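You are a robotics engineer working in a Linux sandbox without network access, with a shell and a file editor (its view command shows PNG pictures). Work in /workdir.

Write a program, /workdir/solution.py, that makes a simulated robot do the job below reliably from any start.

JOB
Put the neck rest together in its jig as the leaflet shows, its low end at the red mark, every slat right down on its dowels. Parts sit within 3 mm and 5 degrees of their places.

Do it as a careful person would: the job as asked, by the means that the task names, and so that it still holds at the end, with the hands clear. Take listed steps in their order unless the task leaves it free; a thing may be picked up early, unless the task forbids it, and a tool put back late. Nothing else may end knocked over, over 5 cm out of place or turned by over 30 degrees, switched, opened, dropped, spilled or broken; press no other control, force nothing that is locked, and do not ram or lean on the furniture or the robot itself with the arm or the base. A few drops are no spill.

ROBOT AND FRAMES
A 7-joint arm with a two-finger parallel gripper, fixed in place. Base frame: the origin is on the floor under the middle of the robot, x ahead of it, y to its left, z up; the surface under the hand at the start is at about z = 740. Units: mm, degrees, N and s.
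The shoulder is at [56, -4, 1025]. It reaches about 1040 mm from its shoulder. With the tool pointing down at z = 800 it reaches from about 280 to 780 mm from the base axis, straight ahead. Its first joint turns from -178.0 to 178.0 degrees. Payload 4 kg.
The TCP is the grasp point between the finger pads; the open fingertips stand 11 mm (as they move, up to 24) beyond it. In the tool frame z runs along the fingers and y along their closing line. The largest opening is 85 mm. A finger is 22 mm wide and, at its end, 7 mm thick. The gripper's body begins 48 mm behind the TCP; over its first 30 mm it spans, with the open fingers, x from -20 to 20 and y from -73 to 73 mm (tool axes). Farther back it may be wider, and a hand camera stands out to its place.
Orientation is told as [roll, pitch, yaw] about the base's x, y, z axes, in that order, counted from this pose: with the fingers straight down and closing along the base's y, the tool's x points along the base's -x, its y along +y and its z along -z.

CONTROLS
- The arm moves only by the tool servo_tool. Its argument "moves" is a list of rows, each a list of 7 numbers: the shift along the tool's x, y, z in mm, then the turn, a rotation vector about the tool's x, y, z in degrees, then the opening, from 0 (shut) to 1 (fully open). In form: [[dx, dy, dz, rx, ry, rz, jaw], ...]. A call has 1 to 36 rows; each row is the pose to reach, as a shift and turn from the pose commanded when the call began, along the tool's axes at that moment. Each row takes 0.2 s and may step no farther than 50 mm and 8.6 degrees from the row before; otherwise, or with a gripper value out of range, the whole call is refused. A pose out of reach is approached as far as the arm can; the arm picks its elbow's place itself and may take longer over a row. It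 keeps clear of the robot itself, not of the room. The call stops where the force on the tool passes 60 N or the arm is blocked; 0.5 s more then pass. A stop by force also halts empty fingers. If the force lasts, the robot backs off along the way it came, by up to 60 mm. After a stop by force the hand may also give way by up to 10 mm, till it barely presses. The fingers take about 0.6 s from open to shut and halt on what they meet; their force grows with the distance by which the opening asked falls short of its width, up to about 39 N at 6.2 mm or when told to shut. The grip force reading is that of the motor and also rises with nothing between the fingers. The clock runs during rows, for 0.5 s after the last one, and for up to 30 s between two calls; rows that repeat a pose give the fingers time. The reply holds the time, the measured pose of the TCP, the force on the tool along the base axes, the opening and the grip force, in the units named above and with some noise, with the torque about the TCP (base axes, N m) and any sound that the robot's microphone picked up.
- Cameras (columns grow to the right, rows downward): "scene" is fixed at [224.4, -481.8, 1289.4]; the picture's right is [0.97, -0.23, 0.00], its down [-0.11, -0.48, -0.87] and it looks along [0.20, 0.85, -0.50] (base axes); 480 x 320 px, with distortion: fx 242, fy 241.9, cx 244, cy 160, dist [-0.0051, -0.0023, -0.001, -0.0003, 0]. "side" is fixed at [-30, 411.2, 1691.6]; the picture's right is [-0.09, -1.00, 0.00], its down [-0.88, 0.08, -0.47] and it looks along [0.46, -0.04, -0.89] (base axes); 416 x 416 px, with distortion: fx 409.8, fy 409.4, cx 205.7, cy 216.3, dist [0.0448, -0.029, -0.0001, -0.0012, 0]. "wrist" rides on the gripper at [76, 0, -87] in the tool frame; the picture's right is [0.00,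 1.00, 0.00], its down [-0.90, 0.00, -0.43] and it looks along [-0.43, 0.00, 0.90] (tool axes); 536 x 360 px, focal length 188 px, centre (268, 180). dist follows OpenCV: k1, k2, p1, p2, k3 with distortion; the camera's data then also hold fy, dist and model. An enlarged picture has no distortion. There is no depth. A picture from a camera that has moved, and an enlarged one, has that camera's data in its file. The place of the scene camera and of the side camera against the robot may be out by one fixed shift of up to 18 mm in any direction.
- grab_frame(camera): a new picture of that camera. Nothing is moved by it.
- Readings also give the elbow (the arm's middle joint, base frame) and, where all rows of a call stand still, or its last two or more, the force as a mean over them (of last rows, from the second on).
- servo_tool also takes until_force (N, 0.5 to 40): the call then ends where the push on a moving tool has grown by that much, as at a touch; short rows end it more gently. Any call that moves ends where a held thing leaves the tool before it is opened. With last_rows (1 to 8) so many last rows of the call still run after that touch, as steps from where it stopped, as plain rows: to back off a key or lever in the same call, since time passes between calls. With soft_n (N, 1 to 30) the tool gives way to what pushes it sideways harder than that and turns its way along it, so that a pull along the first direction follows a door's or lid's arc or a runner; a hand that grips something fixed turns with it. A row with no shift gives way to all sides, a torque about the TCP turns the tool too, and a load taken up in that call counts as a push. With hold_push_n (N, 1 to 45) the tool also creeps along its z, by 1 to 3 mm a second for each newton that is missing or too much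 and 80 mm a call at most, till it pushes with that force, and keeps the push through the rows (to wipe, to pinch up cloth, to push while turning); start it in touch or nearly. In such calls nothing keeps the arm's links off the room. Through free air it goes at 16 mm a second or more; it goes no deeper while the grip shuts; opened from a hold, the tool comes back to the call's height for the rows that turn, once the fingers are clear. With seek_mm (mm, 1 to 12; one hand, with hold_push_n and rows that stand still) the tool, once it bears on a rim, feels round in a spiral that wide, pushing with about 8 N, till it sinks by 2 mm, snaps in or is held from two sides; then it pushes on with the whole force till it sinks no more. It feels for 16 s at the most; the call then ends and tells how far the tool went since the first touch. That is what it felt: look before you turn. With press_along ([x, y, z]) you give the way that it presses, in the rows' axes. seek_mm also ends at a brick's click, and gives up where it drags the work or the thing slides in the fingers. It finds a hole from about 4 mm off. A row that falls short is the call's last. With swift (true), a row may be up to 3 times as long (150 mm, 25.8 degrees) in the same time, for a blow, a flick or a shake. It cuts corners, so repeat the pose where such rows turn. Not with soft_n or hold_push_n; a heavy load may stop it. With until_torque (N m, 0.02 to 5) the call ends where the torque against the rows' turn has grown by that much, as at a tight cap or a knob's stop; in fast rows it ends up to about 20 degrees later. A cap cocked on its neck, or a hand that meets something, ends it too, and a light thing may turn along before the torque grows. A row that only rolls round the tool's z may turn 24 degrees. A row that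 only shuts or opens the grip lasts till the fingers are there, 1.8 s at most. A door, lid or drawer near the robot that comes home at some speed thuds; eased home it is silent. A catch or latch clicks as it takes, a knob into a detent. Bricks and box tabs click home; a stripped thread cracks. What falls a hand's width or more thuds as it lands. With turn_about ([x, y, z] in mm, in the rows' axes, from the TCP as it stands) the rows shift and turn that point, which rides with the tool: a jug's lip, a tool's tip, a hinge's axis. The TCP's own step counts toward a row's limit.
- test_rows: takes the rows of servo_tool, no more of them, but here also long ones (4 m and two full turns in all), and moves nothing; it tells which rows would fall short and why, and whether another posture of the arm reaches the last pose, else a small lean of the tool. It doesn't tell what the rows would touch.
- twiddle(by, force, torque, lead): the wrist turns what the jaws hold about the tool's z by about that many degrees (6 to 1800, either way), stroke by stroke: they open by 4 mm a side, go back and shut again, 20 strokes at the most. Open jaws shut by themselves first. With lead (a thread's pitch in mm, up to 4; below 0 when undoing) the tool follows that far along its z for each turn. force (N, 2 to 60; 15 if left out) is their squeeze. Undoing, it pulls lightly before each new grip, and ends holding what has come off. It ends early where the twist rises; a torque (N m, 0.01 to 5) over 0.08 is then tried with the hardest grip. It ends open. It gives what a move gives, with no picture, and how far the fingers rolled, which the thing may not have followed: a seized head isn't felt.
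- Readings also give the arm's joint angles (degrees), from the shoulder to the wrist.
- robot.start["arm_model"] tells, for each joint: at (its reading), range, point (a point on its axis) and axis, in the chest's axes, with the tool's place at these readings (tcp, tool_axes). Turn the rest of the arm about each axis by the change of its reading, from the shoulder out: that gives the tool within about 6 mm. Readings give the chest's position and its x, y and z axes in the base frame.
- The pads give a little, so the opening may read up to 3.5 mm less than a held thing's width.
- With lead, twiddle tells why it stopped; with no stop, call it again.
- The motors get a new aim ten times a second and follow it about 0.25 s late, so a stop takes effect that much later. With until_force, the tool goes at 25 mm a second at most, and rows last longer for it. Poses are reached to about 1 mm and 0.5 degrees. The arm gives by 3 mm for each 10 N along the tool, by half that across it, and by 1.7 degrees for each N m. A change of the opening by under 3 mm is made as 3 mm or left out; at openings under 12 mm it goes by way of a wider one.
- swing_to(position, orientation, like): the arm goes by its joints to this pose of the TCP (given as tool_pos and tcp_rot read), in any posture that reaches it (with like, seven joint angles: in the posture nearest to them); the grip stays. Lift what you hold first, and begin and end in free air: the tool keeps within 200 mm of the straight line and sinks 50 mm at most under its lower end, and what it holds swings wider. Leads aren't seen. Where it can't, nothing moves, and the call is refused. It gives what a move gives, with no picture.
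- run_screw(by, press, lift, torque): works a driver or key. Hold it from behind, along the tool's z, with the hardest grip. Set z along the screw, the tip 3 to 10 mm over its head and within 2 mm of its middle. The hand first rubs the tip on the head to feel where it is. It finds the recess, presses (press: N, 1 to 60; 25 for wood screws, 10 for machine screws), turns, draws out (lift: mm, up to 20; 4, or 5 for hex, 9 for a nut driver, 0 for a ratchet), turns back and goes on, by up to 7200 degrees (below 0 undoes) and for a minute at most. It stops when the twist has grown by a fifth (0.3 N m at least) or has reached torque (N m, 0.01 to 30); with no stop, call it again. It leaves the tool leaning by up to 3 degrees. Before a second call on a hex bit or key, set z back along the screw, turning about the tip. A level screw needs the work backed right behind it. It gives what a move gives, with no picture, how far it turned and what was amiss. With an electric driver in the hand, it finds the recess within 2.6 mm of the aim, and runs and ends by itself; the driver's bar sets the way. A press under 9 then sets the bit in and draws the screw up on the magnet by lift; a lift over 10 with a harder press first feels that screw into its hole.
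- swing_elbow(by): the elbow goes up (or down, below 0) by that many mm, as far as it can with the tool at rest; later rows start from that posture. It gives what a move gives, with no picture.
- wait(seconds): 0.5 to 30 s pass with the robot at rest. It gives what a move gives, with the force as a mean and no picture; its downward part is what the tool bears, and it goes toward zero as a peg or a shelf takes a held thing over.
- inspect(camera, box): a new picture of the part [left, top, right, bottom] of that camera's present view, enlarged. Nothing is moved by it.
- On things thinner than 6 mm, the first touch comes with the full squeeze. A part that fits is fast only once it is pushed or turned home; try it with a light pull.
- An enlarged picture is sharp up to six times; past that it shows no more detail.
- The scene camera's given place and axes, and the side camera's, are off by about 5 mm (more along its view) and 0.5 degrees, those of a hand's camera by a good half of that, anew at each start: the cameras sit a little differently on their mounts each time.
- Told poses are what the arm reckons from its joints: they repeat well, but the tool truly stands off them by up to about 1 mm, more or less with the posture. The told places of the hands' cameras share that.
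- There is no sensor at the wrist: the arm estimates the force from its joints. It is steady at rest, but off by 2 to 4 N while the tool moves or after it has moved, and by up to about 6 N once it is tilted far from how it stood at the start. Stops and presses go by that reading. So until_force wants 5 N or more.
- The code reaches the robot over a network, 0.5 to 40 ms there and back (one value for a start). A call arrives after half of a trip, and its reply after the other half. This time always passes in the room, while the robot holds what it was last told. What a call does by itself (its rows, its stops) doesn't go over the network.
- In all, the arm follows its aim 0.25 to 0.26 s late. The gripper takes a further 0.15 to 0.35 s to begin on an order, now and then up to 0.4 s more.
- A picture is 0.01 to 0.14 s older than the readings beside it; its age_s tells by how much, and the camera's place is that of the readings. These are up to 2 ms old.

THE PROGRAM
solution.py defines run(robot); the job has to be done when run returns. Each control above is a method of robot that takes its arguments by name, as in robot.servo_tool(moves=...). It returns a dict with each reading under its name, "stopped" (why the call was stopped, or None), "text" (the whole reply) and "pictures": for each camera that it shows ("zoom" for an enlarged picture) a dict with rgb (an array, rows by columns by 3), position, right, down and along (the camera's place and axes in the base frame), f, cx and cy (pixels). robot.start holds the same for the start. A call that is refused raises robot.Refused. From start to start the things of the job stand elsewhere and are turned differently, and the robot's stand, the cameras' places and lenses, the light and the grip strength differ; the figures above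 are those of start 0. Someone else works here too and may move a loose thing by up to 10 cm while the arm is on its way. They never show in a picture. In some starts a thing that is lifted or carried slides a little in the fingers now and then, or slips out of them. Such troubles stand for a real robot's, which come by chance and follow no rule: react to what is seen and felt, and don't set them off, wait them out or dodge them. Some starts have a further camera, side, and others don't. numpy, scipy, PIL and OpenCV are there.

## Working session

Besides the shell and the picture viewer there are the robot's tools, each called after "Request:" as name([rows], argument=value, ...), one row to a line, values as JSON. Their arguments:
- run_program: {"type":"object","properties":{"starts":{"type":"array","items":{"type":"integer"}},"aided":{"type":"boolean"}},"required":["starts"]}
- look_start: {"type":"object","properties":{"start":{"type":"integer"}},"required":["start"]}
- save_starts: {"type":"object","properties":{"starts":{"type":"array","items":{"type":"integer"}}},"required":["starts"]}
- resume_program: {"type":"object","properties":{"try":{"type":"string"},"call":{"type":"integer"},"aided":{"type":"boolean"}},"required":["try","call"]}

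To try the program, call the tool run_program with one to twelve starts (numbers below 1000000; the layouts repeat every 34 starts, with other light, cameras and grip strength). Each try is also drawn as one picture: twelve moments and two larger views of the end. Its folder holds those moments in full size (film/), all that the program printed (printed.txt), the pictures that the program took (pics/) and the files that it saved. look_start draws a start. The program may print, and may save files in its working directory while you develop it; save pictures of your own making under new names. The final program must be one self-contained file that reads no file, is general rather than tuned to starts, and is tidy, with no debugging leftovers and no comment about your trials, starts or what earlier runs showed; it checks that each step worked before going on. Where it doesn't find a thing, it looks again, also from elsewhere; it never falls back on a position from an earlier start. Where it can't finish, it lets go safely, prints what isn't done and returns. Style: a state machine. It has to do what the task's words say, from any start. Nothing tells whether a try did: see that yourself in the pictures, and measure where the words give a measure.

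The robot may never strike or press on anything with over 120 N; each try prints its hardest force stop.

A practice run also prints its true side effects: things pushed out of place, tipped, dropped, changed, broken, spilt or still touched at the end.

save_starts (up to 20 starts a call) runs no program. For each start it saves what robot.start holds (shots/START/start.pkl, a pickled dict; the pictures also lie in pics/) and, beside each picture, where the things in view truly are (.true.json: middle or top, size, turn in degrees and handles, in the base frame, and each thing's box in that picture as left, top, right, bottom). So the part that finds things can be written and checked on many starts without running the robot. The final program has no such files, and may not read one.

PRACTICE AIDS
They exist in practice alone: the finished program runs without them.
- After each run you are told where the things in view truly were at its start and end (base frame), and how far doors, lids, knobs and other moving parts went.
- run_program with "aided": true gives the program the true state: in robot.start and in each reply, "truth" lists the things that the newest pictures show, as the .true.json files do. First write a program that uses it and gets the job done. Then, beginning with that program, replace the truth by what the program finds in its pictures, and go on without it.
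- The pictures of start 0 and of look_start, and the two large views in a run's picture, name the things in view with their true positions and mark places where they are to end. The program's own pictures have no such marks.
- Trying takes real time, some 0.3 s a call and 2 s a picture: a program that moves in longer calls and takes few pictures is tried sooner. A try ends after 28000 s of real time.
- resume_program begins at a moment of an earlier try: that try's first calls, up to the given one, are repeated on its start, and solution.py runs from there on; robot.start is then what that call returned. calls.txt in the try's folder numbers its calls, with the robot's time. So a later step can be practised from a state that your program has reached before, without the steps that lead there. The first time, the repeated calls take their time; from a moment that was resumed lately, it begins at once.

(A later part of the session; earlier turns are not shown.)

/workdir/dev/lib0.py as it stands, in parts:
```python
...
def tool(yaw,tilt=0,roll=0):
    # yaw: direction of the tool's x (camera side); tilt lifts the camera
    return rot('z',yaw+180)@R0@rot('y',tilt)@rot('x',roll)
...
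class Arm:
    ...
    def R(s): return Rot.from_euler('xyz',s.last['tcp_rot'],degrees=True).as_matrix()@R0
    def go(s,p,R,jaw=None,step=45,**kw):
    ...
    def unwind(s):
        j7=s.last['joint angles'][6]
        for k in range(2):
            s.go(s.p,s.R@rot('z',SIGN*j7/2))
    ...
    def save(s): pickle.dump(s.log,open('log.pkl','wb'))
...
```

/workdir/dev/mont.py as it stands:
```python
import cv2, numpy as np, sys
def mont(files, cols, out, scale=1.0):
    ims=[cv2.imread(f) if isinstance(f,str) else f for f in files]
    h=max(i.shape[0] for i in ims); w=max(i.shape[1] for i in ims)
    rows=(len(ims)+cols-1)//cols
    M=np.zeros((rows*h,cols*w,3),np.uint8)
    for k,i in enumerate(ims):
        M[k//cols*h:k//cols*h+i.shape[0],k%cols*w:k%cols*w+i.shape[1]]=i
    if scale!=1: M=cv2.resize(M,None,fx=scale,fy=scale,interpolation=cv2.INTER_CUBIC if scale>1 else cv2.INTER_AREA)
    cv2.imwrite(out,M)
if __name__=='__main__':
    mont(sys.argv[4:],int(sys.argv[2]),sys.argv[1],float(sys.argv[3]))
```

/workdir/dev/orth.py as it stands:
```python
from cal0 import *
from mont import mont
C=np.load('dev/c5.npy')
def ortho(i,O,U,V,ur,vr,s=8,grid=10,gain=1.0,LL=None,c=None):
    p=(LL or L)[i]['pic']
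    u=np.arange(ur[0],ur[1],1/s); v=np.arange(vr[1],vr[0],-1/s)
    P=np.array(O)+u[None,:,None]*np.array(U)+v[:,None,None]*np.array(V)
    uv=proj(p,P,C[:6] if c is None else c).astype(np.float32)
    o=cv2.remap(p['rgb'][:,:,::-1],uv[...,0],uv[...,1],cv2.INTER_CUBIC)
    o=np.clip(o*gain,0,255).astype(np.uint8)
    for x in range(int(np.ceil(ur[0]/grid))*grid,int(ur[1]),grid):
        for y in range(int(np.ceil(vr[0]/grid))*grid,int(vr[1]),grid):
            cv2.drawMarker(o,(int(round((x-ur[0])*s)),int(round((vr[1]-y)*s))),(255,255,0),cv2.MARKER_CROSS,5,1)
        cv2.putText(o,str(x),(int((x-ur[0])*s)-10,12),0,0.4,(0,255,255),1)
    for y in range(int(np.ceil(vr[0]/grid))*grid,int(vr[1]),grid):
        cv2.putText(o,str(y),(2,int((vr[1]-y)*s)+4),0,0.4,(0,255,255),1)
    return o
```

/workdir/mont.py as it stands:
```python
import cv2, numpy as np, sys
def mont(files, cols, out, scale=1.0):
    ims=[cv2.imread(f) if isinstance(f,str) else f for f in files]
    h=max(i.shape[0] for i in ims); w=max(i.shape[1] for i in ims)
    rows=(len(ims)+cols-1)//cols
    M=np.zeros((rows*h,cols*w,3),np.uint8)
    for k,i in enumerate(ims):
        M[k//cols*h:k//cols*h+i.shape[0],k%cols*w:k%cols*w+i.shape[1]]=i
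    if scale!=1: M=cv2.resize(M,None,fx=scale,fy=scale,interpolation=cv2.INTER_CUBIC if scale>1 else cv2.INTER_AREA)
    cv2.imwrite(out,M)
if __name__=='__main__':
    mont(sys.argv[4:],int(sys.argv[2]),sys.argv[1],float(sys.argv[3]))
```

```bash
cd /workdir; cat runs/006_start5/printed.txt
```

```text
go [ 459.9    3.6 1056.8] [459.5, 3.9, 1056.6] [0.0, 0.1, -67.8] [-47.8, 30.9, -77.9, 88.4, 30.2, 85.2, 81.2] None [1.1, 1.5, -1.0] 85.3 2.3
go [ 459.5    3.9 1056.6] [459.3, 3.8, 1057.4] [0.0, -0.1, -135.3] [-40.8, 21.9, -58.9, 88.4, 18.9, 80.5, 25.2] None [1.7, 1.4, -1.4] 85.3 4.6
big [ 471.4 -149.2  849.1] [ 1.4  0.8 -0.9] [ 0.38 -0.2   0.44] None [0.5, 3.1, 0.0] [-0.37, 0.13, -0.18] 85.3 0.0 6.5
wait [ 471.3 -149.4  849.1] [ 1.3  0.6 -0.9] [ 0.19 -0.2   0.47] None [0.8, 2.3, 0.0] [-0.3, 0.21, -0.17] 85.3 0.0 8.0
corr [ 471.  -149.9  850.2] [ 2.3  0.7 -0.7] [-0.09 -0.2   0.37] None [0.2, 2.7, 0.8] [-0.37, 0.07, -0.21] 85.3 0.1 8.7
    off [1.  0.1 0.2] [-0.28  0.   -0.1 ]
corr [ 469.6 -150.4  849.7] [ 1.9  0.3 -1. ] [ 0.1  -0.1   0.23] None [1.7, 2.0, -0.9] [-0.3, 0.15, -0.16] 85.3 0.0 9.4
    off [-0.4 -0.4 -0.3] [ 0.19  0.1  -0.13]
corr [ 469.6 -150.   850. ] [ 1.5  0.3 -1. ] [ 0.19 -0.    0.17] None [1.4, 1.8, -0.9] [-0.26, 0.12, -0.15] 85.3 0.0 10.1
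    off [-0.4  0.   0. ] [ 0.09  0.1  -0.07]
down [ 470.2 -149.9  829.9] [ 2.1  0.4 -1.1] [0.19 0.1  0.17] None [0.1, 0.6, -0.6] [-0.17, 0.02, 0.07] 85.3 0.1 12.8
    off [  0.2   0.1 -20.1] [ 0.09  0.2  -0.07]
up [ 469.5 -150.   850.4] [ 1.4  0.3 -0.6] [ 0.19 -0.    0.07] None [0.8, 0.7, 0.0] [-0.24, 0.03, -0.15] 85.3 0.1 13.9
    off [-0.5  0.   0.4] [ 0.09  0.1  -0.17]
big [ 402.1 -150.   848.4] [ 2.1  0.  -1.6] [ 0.2  -0.28  0.2 ] None [1.1, 1.9, -2.0] [-0.09, 0.29, 0.04] 85.3 0.1 16.8
wait [ 401.9 -149.7  849. ] [ 1.9  0.3 -1. ] [ 0.2  -0.19  0.03] None [1.0, 1.8, -1.5] [-0.11, 0.29, -0.02] 85.3 0.0 18.3
corr [ 399.8 -150.   849.9] [ 1.7  0.3 -1.1] [-0.1  -0.09  0.07] None [-0.3, 2.6, -1.8] [-0.3, 0.17, -0.17] 85.3 0.0 19.0
    off [-0.2  0.  -0.1] [-0.3   0.09  0.03]
corr [ 399.8 -150.1  850. ] [ 1.5  0.2 -1.1] [ 0.   -0.28  0.1 ] None [-1.1, 0.5, -1.8] [-0.02, -0.05, -0.33] 85.3 0.1 19.7
    off [-0.2 -0.1  0. ] [ 0.1  -0.19  0.03]
corr [ 399.7 -150.1  849.9] [ 1.2  0.1 -1.2] [ 0.1  -0.47  0.13] None [-1.1, 0.6, -1.9] [-0.05, -0.04, -0.33] 85.3 0.1 20.4
    off [-0.3 -0.1 -0.1] [ 0.1  -0.19  0.03]
down [ 400.  -149.6  829.8] [ 1.5  0.6 -1.3] [ 0.4 -0.   0.2] None [0.9, 0.3, -0.5] [0.0, 0.22, -0.01] 85.3 0.0 22.9
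    off [  0.    0.4 -20.2] [0.4  0.28 0.1 ]
up [ 399.7 -150.   849.8] [ 1.2  0.2 -1.3] [ 0.3  -0.09  0.16] None [0.4, 1.4, -1.3] [-0.15, 0.26, -0.24] 85.3 0.0 23.8
    off [-0.3  0.  -0.2] [0.3  0.19 0.07]
big [ 489.7 -148.9  849. ] [-50.3   1.1  -1. ] [-10.18   0.18 -61.99] None [1.2, 1.1, -1.6] [-0.12, 0.08, 0.19] 85.3 0.1 27.3
wait [ 489.7 -149.1  849.3] [-50.3   0.9  -0.7] [-10.24   0.11 -62.05] None [1.4, 0.9, -1.6] [-0.11, 0.08, 0.19] 85.3 0.1 28.9
corr [ 489.6 -149.1  849.4] [-100.7    1.8   -1.3] [ -20.09   -0.43 -123.66] None [2.6, -0.1, -2.0] [0.02, 0.24, 0.0] 85.3 0.1 29.6
    off [-50.4   0.9  -0.6] [-10.22  -0.5  -61.56]
corr [ 488.2 -148.2  849.1] [-152.5    3.6   -2.2] [ 28.2    0.63 170.49] None [0.3, -0.1, -0.8] [0.12, -0.14, -0.01] 85.3 0.1 30.2
    off [-51.8   1.8  -0.9] [-10.21  -0.55 -61.06]
corr [ 486.7 -147.3  849.3] [-205.8    6.3   -2.9] [ 18.47   0.35 109.86] None [1.3, -1.0, -0.7] [0.29, -0.04, -0.09] 85.3 0.0 30.9
    off [-53.3   2.7  -0.7] [-10.2   -0.59 -60.56]
down [ 482.2 -144.7  829.1] [-210.3    8.9   -3.1] [ 18.47   0.35 109.86] None [0.2, 0.4, -0.8] [0.17, -0.04, 0.15] 85.3 0.1 33.5
    off [-57.8   5.3 -20.9] [-10.2   -0.59 -60.56]
up [ 486.7 -147.6  848.9] [-205.8    6.    -3.3] [ 18.47   0.35 109.86] None [1.4, 1.0, -1.5] [0.13, 0.19, -0.03] 85.3 0.0 34.4
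    off [-53.3   2.4  -1.1] [-10.2   -0.59 -60.56]
big [ 530.1 -291.5  777.3] [  60.1 -141.5  -22.7] [ 19.29  -4.16 134.33] None [1.0, 2.3, -1.4] [-0.05, 0.22, 0.05] 85.3 0.1 37.0
wait [ 529.6 -291.6  776.8] [  59.6 -141.6  -23.2] [ 19.4   -4.21 134.32] None [0.6, 2.2, -0.4] [-0.07, 0.1, 0.04] 85.3 0.0 38.5
corr [ 475.5 -437.5  791.2] [  65.1 -429.1  -32. ] [ 19.29  -4.02 134.15] None [1.9, 2.3, -0.4] [-0.32, 0.43, -0.28] 85.3 0.0 42.4
    off [   5.5 -287.5   -8.8] [-0.19  0.   -0.17]
corr [ 282.2 -647.5  813.4] [-122.7 -926.6  -18.6] [ 19.24  -3.9  134.16] None [1.2, 1.3, -1.6] [-0.34, 0.12, -0.12] 85.3 0.1 45.1
    off [-187.8 -497.5   13.4] [-0.38  0.1   0.06]
corr [ 101.2 -729.7  834.6] [ -491.5 -1506.3    16. ] [ 18.65  -3.66 134.08] None [1.5, 1.3, -1.1] [-0.34, 0.26, -0.2] 85.3 0.0 48.2
    off [-368.8 -579.7   34.6] [-0.94  0.1  -0.04]
down [  97.7 -726.5  815.4] [ -495.  -1503.1    16.8] [ 18.65  -3.66 134.08] None [0.7, 1.0, 0.1] [-0.16, 0.09, 0.04] 85.3 0.1 50.9
    off [-372.3 -576.5   15.4] [-0.94  0.1  -0.04]
up [ 101.8 -729.5  834.3] [ -490.9 -1506.1    15.7] [ 18.82  -3.72 134.1 ] None [2.7, 1.8, -1.8] [-0.12, 0.3, -0.13] 85.3 0.1 51.8
    off [-368.2 -579.5   34.3] [-0.85  0.2  -0.01]
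pre [ 688.2 -261.1  778.4] [ 214.2 -111.1  -11.6] [ 12.95  -8.2  108.74] None [-8.6, -0.5, 35.7] [-0.32, 0.28, -0.04] 42.1 12.0 58.0
touch [ 690.6 -259.7  778.9] [ 216.6 -109.7   16.9] [ 12.83  -8.38 108.81] stopped in row 3: the force on the tool changed by as much as was asked; the commanded pose now lies on the row's line, as far along as the tool got [1.9, -0.5, 1.4] [0.03, 0.49, -0.1] 40.3 1.4 59.1
time: 59.1|tool_pos: [690.6, -259.7, 778.9]|tcp_rot: [-0.5, 13.1, -70.7]|contact_force: [1.9, -0.5, 1.4]|moment: [0.03, 0.49, -0.1]|gripper_width: 40.3|grasp_force: 1.4|joint angles: [-27.1, 84.0, -19
wait [ 690.7 -259.8  778.5] [ 216.7 -109.8   16.5] [ 12.76  -8.48 108.8 ] None [0.9, -0.4, 1.7] [0.06, 0.18, -0.09] 42.9 0.0 60.6
zero [ 690.7 -259.8  778.5] [0. 0. 0.] [0. 0. 0.] None [0.9, -0.4, 1.6] [0.08, 0.19, -0.09] 42.9 0.2 61.3
up1 [ 689.8 -260.2  778.4] [-0.9 -0.4 -1.1] [-0.03  0.09  0.02] None [-0.1, -0.8, -1.1] [0.29, 0.17, -0.09] 42.9 0.1 62.2
up1 [ 689.7 -260.9  778.5] [-1.  -1.1 -2. ] [-0.03  0.09 -0.08] None [0.0, -1.1, -2.2] [0.23, 0.18, -0.04] 42.9 0.1 63.1
up1 [ 689.8 -260.7  780.1] [-0.9 -0.9 -1.4] [ 0.06  0.12 -0.08] None [1.0, 1.0, -0.8] [-0.07, 0.2, 0.1] 42.9 0.0 64.3
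up10 [ 689.6 -260.1  789.4] [-1.1 -0.3 -2.1] [ 0.06  0.12 -0.08] None [1.6, 2.1, -0.6] [-0.19, 0.15, 0.12] 42.9 0.2 65.2
pre [ 474.7 -150.4  790.9] [ 0.7 -0.4  0.9] [-0.1 -0.   0.1] None [0.3, 0.5, 0.3] [-0.01, -0.04, -0.04] 28.9 0.1 69.7
touch [ 473.8 -150.4  775.5] [-0.2 -0.4 13.5] [-0.1 -0.   0.2] stopped in row 20: the force on the tool changed by as much as was asked; the commanded pose now lies on the row's line, as far along as the tool got [0.1, 4.0, -0.9] [-0.53, 0.16, 0.12] 28.9 0.0 74.2
time: 74.2|tool_pos: [473.8, -150.4, 775.5]|tcp_rot: [0.1, 0.0, -179.8]|contact_force: [0.1, 4.0, -0.9]|moment: [-0.53, 0.16, 0.12]|gripper_width: 28.9|grasp_force: 0.0|joint angles: [-14.9, 39.7, 7.6
wait [ 473.9 -150.4  775.5] [-0.1 -0.4 13.5] [-0.1 -0.   0.2] None [0.1, 4.1, -1.2] [-0.52, 0.15, 0.12] 28.9 0.0 75.7
zero [ 473.9 -150.4  775.5] [0. 0. 0.] [0. 0. 0.] None [0.1, 4.1, -1.2] [-0.53, 0.15, 0.12] 28.9 0.1 76.4
up1 [ 474.2 -150.5  776.6] [ 0.3 -0.1  0.1] [0. 0. 0.] None [-0.4, 3.3, -1.4] [-0.46, 0.04, 0.03] 28.9 0.1 77.3
up1 [ 474.1 -150.4  777.6] [0.2 0.  0.1] [0. 0. 0.] None [0.0, 2.0, -2.4] [-0.21, 0.08, -0.06] 28.9 0.2 78.2
up1 [ 474.3 -150.4  778.6] [0.4 0.  0.1] [0. 0. 0.] None [0.7, 1.2, -2.0] [-0.14, 0.11, -0.07] 28.9 0.1 79.1
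up10 [ 474.6 -150.9  788.1] [ 0.7 -0.5 -0.4] [0. 0. 0.] None [-0.2, 1.7, -1.9] [-0.19, -0.01, -0.2] 28.9 0.0 80.0
pre [ 473.7 -150.3  790. ] [-0.3 -0.3  0. ] [-0.1 -0.   0.2] None [-0.4, 2.0, -2.9] [-0.18, -0.07, -0.17] 16.9 0.1 81.5
touch [ 473.  -150.   776.2] [-1.   0.  14.2] [-0.1  0.  -0.3] stopped in row 17: the force on the tool changed by as much as was asked; the commanded pose now lies on the row's line, as far along as the tool got [3.3, 2.2, -2.1] [-0.14, 0.55, 0.17] 16.9 0.1 85.5
time: 85.5|tool_pos: [473.0, -150.0, 776.2]|tcp_rot: [0.1, 0.0, 179.7]|contact_force: [3.3, 2.2, -2.1]|moment: [-0.14, 0.55, 0.17]|gripper_width: 16.9|grasp_force: 0.1|joint angles: [-14.9, 39.6, 7.6,
wait [ 473.1 -150.1  776.2] [-0.9 -0.1 14.2] [-0.1  0.  -0.3] None [3.2, 2.2, -2.4] [-0.13, 0.57, 0.18] 16.9 0.0 87.0
zero [ 473.1 -150.1  776.2] [0. 0. 0.] [0. 0. 0.] None [3.2, 2.2, -2.3] [-0.13, 0.55, 0.17] 16.9 0.0 87.7
up1 [ 473.2 -150.   777.5] [0.1 0.1 0.3] [0. 0. 0.] None [3.3, 1.4, -1.6] [-0.07, 0.56, 0.08] 16.9 0.1 88.6
up1 [ 473.5 -149.9  778.5] [0.4 0.2 0.3] [0. 0. 0.] None [2.4, 2.0, -1.5] [-0.18, 0.41, 0.0] 16.9 0.0 89.5
up1 [ 473.3 -150.2  779.3] [ 0.2 -0.1  0.1] [0. 0. 0.] None [2.3, 1.4, -2.0] [-0.12, 0.41, -0.05] 16.9 0.1 90.4
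up10 [ 473.7 -150.3  789.2] [ 0.6 -0.2  0. ] [0. 0. 0.] None [0.4, 2.2, -1.5] [-0.32, 0.19, -0.16] 16.9 0.1 91.3
pre [ 474.  -149.9  789.9] [ 0.   0.1 -0.1] [0.19 0.2  0.07] None [2.8, 2.4, -1.1] [-0.21, 0.37, -0.35] 28.9 0.1 93.2
touch [ 474.1 -149.4  777.8] [ 0.1  0.6 15.8] [0.19 0.2  0.07] stopped in row 14: the force on the tool changed by as much as was asked; the commanded pose now lies on the row's line, as far along as the tool got [0.4, 2.5, -0.1] [-0.38, 0.16, -0.08] 28.9 0.1 96.5
time: 96.5|tool_pos: [474.1, -149.4, 777.8]|tcp_rot: [-0.2, 19.8, -180.0]|contact_force: [0.4, 2.5, -0.1]|moment: [-0.38, 0.16, -0.08]|gripper_width: 28.9|grasp_force: 0.1|joint angles: [-36.8, 36.8, 
wait [ 474.3 -149.6  777.8] [ 0.3  0.4 15.8] [0.19 0.2  0.07] None [0.6, 2.5, -0.3] [-0.39, 0.13, -0.08] 28.9 0.1 98.0
zero [ 474.3 -149.6  777.8] [0. 0. 0.] [0. 0. 0.] None [0.6, 2.5, -0.2] [-0.37, 0.13, -0.09] 28.9 0.1 98.7
up1 [ 474.3 -149.6  779.1] [0.  0.  0.3] [-0.  0. -0.] None [0.4, 2.0, -0.7] [-0.3, 0.19, -0.14] 28.9 0.0 99.6
up1 [ 474.3 -149.7  779.9] [ 0.  -0.1  0.1] [0. 0. 0.] None [0.9, 3.1, -0.9] [-0.43, 0.23, -0.23] 28.9 0.1 100.5
up1 [ 474.3 -149.6  781. ] [0.  0.  0.2] [-0.  0. -0.] None [1.1, 3.2, -1.4] [-0.45, 0.26, -0.31] 28.9 0.2 101.4
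up10 [ 474.1 -149.5  790.8] [-0.2  0.1  0. ] [0. 0. 0.] None [1.3, 2.2, -1.2] [-0.3, 0.35, -0.28] 28.9 0.1 102.3
pre [ 473.7 -150.2  790.1] [-0.3 -0.2  0.1] [0. 0. 0.] None [2.1, 1.1, -0.5] [-0.16, 0.43, -0.13] 28.9 0.1 104.3
touch [ 474.  -149.5  776.9] [ 0.   0.5 14.9] [0. 0. 0.] stopped in row 18: the force on the tool changed by as much as was asked; the commanded pose now lies on the row's line, as far along as the tool got [0.6, 1.9, 0.4] [-0.2, 0.1, -0.08] 28.9 0.1 108.3
time: 108.3|tool_pos: [474.0, -149.5, 776.9]|tcp_rot: [0.0, 40.0, -180.0]|contact_force: [0.6, 1.9, 0.4]|moment: [-0.2, 0.1, -0.08]|gripper_width: 28.9|grasp_force: 0.1|joint angles: [-61.3, 51.8, -36
wait [ 474.1 -149.7  777. ] [ 0.1  0.3 15. ] [0. 0. 0.] None [0.7, 2.0, -0.1] [-0.2, 0.09, -0.08] 28.9 0.2 109.8
zero [ 474.1 -149.7  777. ] [0. 0. 0.] [0. 0. 0.] None [0.7, 2.0, -0.2] [-0.19, 0.07, -0.08] 28.9 0.1 110.5
up1 [ 474.  -149.8  777.9] [-0.1 -0.1 -0.1] [0. 0. 0.] None [1.2, 1.9, -1.2] [-0.16, 0.01, -0.2] 28.9 0.1 111.5
up1 [ 474.1 -149.8  779.2] [ 0.  -0.1  0.2] [0. 0. 0.] None [2.7, 0.4, -0.3] [-0.06, 0.28, -0.11] 28.9 0.1 112.4
up1 [ 474.1 -149.7  780.3] [0.  0.  0.3] [0. 0. 0.] None [1.7, 0.7, -1.5] [-0.09, 0.0, -0.12] 28.9 0.0 113.3
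up10 [ 473.5 -149.7  789.3] [-0.6  0.  -0.7] [0. 0. 0.] None [0.2, 2.7, 0.5] [-0.34, 0.07, -0.36] 28.9 0.1 114.2
```

```bash
cd /workdir; cat > dev/truth.py <<'E'
import json,glob,numpy as np
def truth(s):
    th={}
    for f in glob.glob(f'/workdir/shots/{s%34}/pics/*.true.json'):
        for t in json.load(open(f))['things']: th[(t['name'],tuple(t['centre']))]=t
    out=[]
    for t in th.values():
        k=t['name']
        kind='cheek' if 'cheek' in k else 'stretcher' if 'stret' in k else 'pale' if 'pale' in k else 'dark' if 'dark' in k else 'leaflet'
        out.append((kind,np.array(t['centre'][:2]),t['yaw']+(90 if kind in('cheek','leaflet') else 0)))
    return out
E
python3 - <<'E'
import sys; sys.path.insert(0,'dev')
from truth import *
D={'cheek':(135.5,10),'stretcher':(125,8),'pale':(140,14.5),'dark':(140,14.5)}
for s in range(34):
    T=[t for t in truth(s) if t[0]!='leaflet']; out=[]
    for a in T:
        u=np.array([np.cos(np.radians(a[2])),np.sin(np.radians(a[2]))])
        pts=a[1]+np.linspace(-25,25,5)[:,None]*u+(22*u if a[0]=='cheek' else 0)
        best=999;bc=999
        for b in T:
            if b is a: continue
            v=np.array([np.cos(np.radians(b[2])),np.sin(np.radians(b[2]))]); d=pts-b[1]
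            x=np.maximum(abs(d@v)-D[b[0]][0],0); y=np.maximum(abs(d@[-v[1],v[0]])-D[b[0]][1],0)
            g=np.hypot(x,y).min()-D[a[0]][1]
            best=min(best,g)
            if b[0]=='cheek': bc=min(bc,g)
        if u@a[1]<0: u=-u
        need=99
        for tau in range(0,61,5):
            w=a[1]-u*309.5*np.sin(np.radians(tau))+(22*u if a[0]=='cheek' else 0); z=(800 if a[0]=='cheek' else 767)+309.5*np.cos(np.radians(tau))
            if np.hypot(np.hypot(w[0]-60,w[1]),z-1025)<722: need=tau;break
        out.append('%s%.0f%s%s'%(a[0][0],best,'(%.0f)'%bc if a[0]=='cheek' else '','/T%d'%need if need>20 else ''))
    print(s,' '.join(sorted(out)))
E
```

```text
0 c20(51) c57(57) d20 d27 p25 p26 p28 p28 p43/T25 s29 s32
1 c23(57) c61(61)/T99 d23 d33 p26 p28 p28 p33 p68 s16 s18
2 c21(53) c58(58) d20 d37 p21 p22 p29 p34 p63 s22 s27
3 c24(80) c72(72) d21 d54 p19 p22 p23 p26 p55 s34 s36
4 c27(52) c52(52) d19 d19 p18 p20 p22 p23 p72 s28 s33
5 c24(50) c52(52) d25 d27 p21 p22 p33 p44 p75 s37 s37
6 c21(27) c37(37) d19 d26 p20 p25 p27 p42 p66/T45 s22 s55
7 c32(46) c46(46) d26 d32 p17 p17 p23 p33 p61 s23 s26
8 c24(40) c35(35) d23 d28 p21 p27 p30 p45 p92/T25 s22 s23
9 c18(18) c18(18)/T25 d25 d28 p22 p22 p26 p41 p57 s27 s27
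10 c29(64) c65(65) d29 d39 p18 p18 p23 p49 p49 s24 s36
11 c35(60) c65(65) d21 d26 p18 p18 p28 p33/T35 p47 s29 s37
12 c21(44) c58(58) d16 d31 p29 p31 p31 p34 p60 s28 s38
13 c20(81) c57(57)/T99 d19 d36 p18 p19 p26 p29 p67 s27 s31
14 c18(18) c19(21) d20 d30 p19 p20 p22 p28 p48 s18 s42
15 c37(76) c67(67) d18 d38 p18 p29 p29 p32 p41 s22 s26
16 c40(40) c44(44) d28 d34 p23 p27 p29 p30 p39 s32 s55/T35
17 c25(67) c48(48)/T40 d25 d35 p21 p22 p22 p27 p41/T25 s32 s37
18 c24(35) c35(35) d22 d24 p24 p26 p29 p30 p42 s23 s45
19 c17(46) c50(50) d17 d40 p27 p31 p31 p32 p91 s29 s39
20 c23(46) c47(47) d23 d43 p18 p20 p27 p35 p45 s34 s34
21 c24(47) c73(73) d25 d25 p20 p21 p27 p28 p28 s26 s45
22 c32(34) c34(34) d32 d34 p24 p25 p26 p40 p46 s23 s35
23 c30(52) c52(52) d18 d25 p23 p25 p29 p38 p48 s20 s36
24 c32(61) c61(61) d28 d34 p22 p30 p37 p38 p43 s23 s27
25 c32(33) c37(37) d33 d43 p20 p23 p24 p36 p58 s18 s28
26 c26(52) c52(52) d27 d38 p27 p35 p36 p39 p39 s30 s42
27 c30(68)/T25 c64(64)/T30 d29 d31 p25 p29 p30 p31 p40 s21 s21
28 c30(42) c38(38) d21 d27 p21 p27 p29 p35 p43 s29 s31
29 c22(69) c70(70) d20 d23 p19 p23 p30 p32 p42 s23 s30
30 c21(25) c31(31) d17 d39 p16 p17 p32 p47 p63 s37 s56
31 c26(40) c45(45) d27 d49 p21 p33 p34 p37 p50 s21 s44
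32 c25(56) c54(54) d22 d29 p24 p30 p30 p31 p42/T25 s18 s18
33 c21(84) c69(69) d21 d34 p23 p25 p25 p37 p52 s20 s31
```

```bash
cd /workdir; cat dev/lib0.py > solution.py; cat >> solution.py <<'E'
def run(robot):
    a=Arm(robot); a.unwind()
    sc=robot.start['pictures']['scene']
    P=np.array([430,0,1030.]); d=P+[0,0,60]-sc['position']; yaw=np.degrees(np.arctan2(d[1],d[0])); el=np.degrees(np.arcsin(d[2]/np.linalg.norm(d)))
    a.go(P,tool(10,0))
    def snap(tag,h=36):
        X=a.p-a.R[:,2]*60-sc['position']; u=sc['cx']+sc['f']*(X@sc['right'])/(X@sc['along']); v=sc['cy']+sc['f']*(X@sc['down'])/(X@sc['along'])
        r=robot.inspect(camera='scene',box=[int(u-h*1.5),int(v-h),int(u+h*1.5),int(v+h)])
        a.log.append(dict(pic=r['pictures']['zoom'],p=a.p,R=a.R,w=a.last['gripper_width'],tag=tag))
    a.go(P,tool(yaw,el))
    for j in [0.7,0.47,0.35,0.24]:
        a.go(a.p,a.R,jaw=j); a.last=robot.wait(seconds=1); snap('front',45)
    a.go(P,tool(yaw-90,0,-el)); snap('side',60)
    a.go(P,tool(yaw-90,0,el)); snap('side',60)
    a.save()
E
```

```text
(no output)
```

Request:
run_program(starts=[0])

```text
start 0: the program ran to its end; ended at 24 s after 20 calls; force stops 0; side effects: none; picture: runs/007_start0/film.png
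truly, at the start (base frame, mm): notched stretcher middle [443.0, 486.0, 754.0], turned -137.0 degrees; notched stretcher middle [354.0, 466.0, 754.0], turned 45.0 degrees; dowelled cheek middle [291.0, 624.0, 793.0], turned -45.0 degrees; dowelled cheek middle [170.0, 617.0, 793.0], turned -49.0 degrees; pale drilled slat middle [661.0, 178.0, 747.0], turned 49.0 degrees; dark drilled slat middle [766.0, 35.0, 747.0], turned 44.0 degrees; pale drilled slat middle [719.0, 152.0, 747.0], turned 44.0 degrees; pale drilled slat middle [712.0, 61.0, 747.0], turned 46.0 degrees; pale drilled slat middle [344.0, 536.0, 747.0], turned -133.0 degrees; dark drilled slat middle [268.0, 538.0, 747.0], turned 45.0 degrees; pale drilled slat middle [877.0, 36.0, 747.0], turned 34.0 degrees
truly, at the end (base frame, mm): notched stretcher middle [443.0, 486.0, 754.0], turned -137.0 degrees; notched stretcher middle [354.0, 466.0, 754.0], turned 45.0 degrees; dowelled cheek middle [291.0, 624.0, 793.0], turned -45.0 degrees; dowelled cheek middle [170.0, 617.0, 793.0], turned -49.0 degrees; pale drilled slat middle [661.0, 178.0, 747.0], turned 49.0 degrees; dark drilled slat middle [766.0, 35.0, 747.0], turned 44.0 degrees; pale drilled slat middle [719.0, 152.0, 747.0], turned 44.0 degrees; pale drilled slat middle [712.0, 61.0, 747.0], turned 46.0 degrees; pale drilled slat middle [344.0, 536.0, 747.0], turned -133.0 degrees; dark drilled slat middle [268.0, 538.0, 747.0], turned 45.0 degrees; pale drilled slat middle [877.0, 36.0, 747.0], turned 34.0 degrees
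go [ 417.6   75.2 1087. ] [417.4, 75.3, 1086.8] [0.0, 0.2, -71.7] [-34.3, 14.4, -58.4, 89.6, 12.1, 82.8, 83.4] None [0.0, 1.2, -0.6] 85.2 2.4
go [ 417.4   75.3 1086.8] [417.7, 75.4, 1087.0] [-0.1, 0.1, -143.6] [-23.6, 11.0, -42.8, 89.8, 7.4, 82.1, 16.7] None [-0.6, 1.1, -1.7] 85.2 4.7
go [ 430.    0. 1030.] [430.0, -0.6, 1029.8] [-0.3, -0.1, -169.9] [-30.7, 13.1, -37.3, 97.6, 8.1, 72.2, 1.7] None [-0.8, 2.0, -0.4] 85.2 6.0
go [ 430.    0. 1030.] [430.1, 1.0, 1029.4] [0.4, -21.2, -113.1] [-16.5, 23.9, -44.5, 90.8, 30.0, 89.6, 34.2] None [0.1, 2.0, -0.7] 85.2 8.2
go [4.3010e+02 1.0000e+00 1.0294e+03] [430.9, 0.4, 1029.9] [0.4, -21.2, -113.1] [-16.6, 23.9, -44.4, 90.7, 30.0, 89.7, 34.4] None [0.1, 1.8, -0.7] 60.0 9.3
go [4.309e+02 4.000e-01 1.030e+03] [430.9, 0.4, 1030.0] [0.4, -21.2, -113.1] [-16.6, 23.9, -44.4, 90.7, 30.0, 89.7, 34.4] None [0.0, 1.8, -0.5] 40.0 11.9
go [4.309e+02 4.000e-01 1.030e+03] [430.9, 0.4, 1030.0] [0.4, -21.2, -113.1] [-16.6, 23.9, -44.4, 90.7, 30.0, 89.7, 34.4] None [0.2, 1.8, -0.7] 30.0 14.5
go [4.309e+02 4.000e-01 1.030e+03] [430.9, 0.4, 1030.0] [0.4, -21.2, -113.1] [-16.6, 23.9, -44.4, 90.7, 30.0, 89.7, 34.4] None [0.1, 2.0, -0.7] 20.0 17.2
go [ 430.    0. 1030.] [429.3, -0.2, 1030.8] [-21.0, 0.1, 156.5] [-44.7, 8.9, -31.0, 105.3, -18.0, 64.6, -1.9] None [-0.5, 0.8, -1.9] 20.0 21.8
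go [ 430.    0. 1030.] [430.5, 0.1, 1029.6] [20.8, -0.1, 157.3] [-9.4, 21.2, -32.4, 90.9, 25.6, 87.2, -50.3] None [-0.9, 0.3, -0.3] 20.0 23.5
```

```bash
cd /workdir; python3 - <<'E'
import sys; sys.path.insert(0,'dev')
from orth import *
G=pickle.load(open('runs/007_start0/log.pkl','rb'))
ims=[]
for i in [1,3]:
    g=G[i]; ims.append(ortho(i,g['p'],g['R'][:,1],-g['R'][:,2],(-85,85),(-35,130),5,gain=2.0,LL=G,c=np.zeros(6)))
for i in [4,5]:
    g=G[i]; ims.append(ortho(i,g['p'],g['R'][:,0],-g['R'][:,2],(-65,125),(-35,180),4,gain=2.0,LL=G,c=np.zeros(6)))
mont(ims,2,'view/a.png'); print([g['w'] for g in G])
E
```

```text
[60.0, 40.0, 30.0, 20.0, 20.0, 20.0]
```

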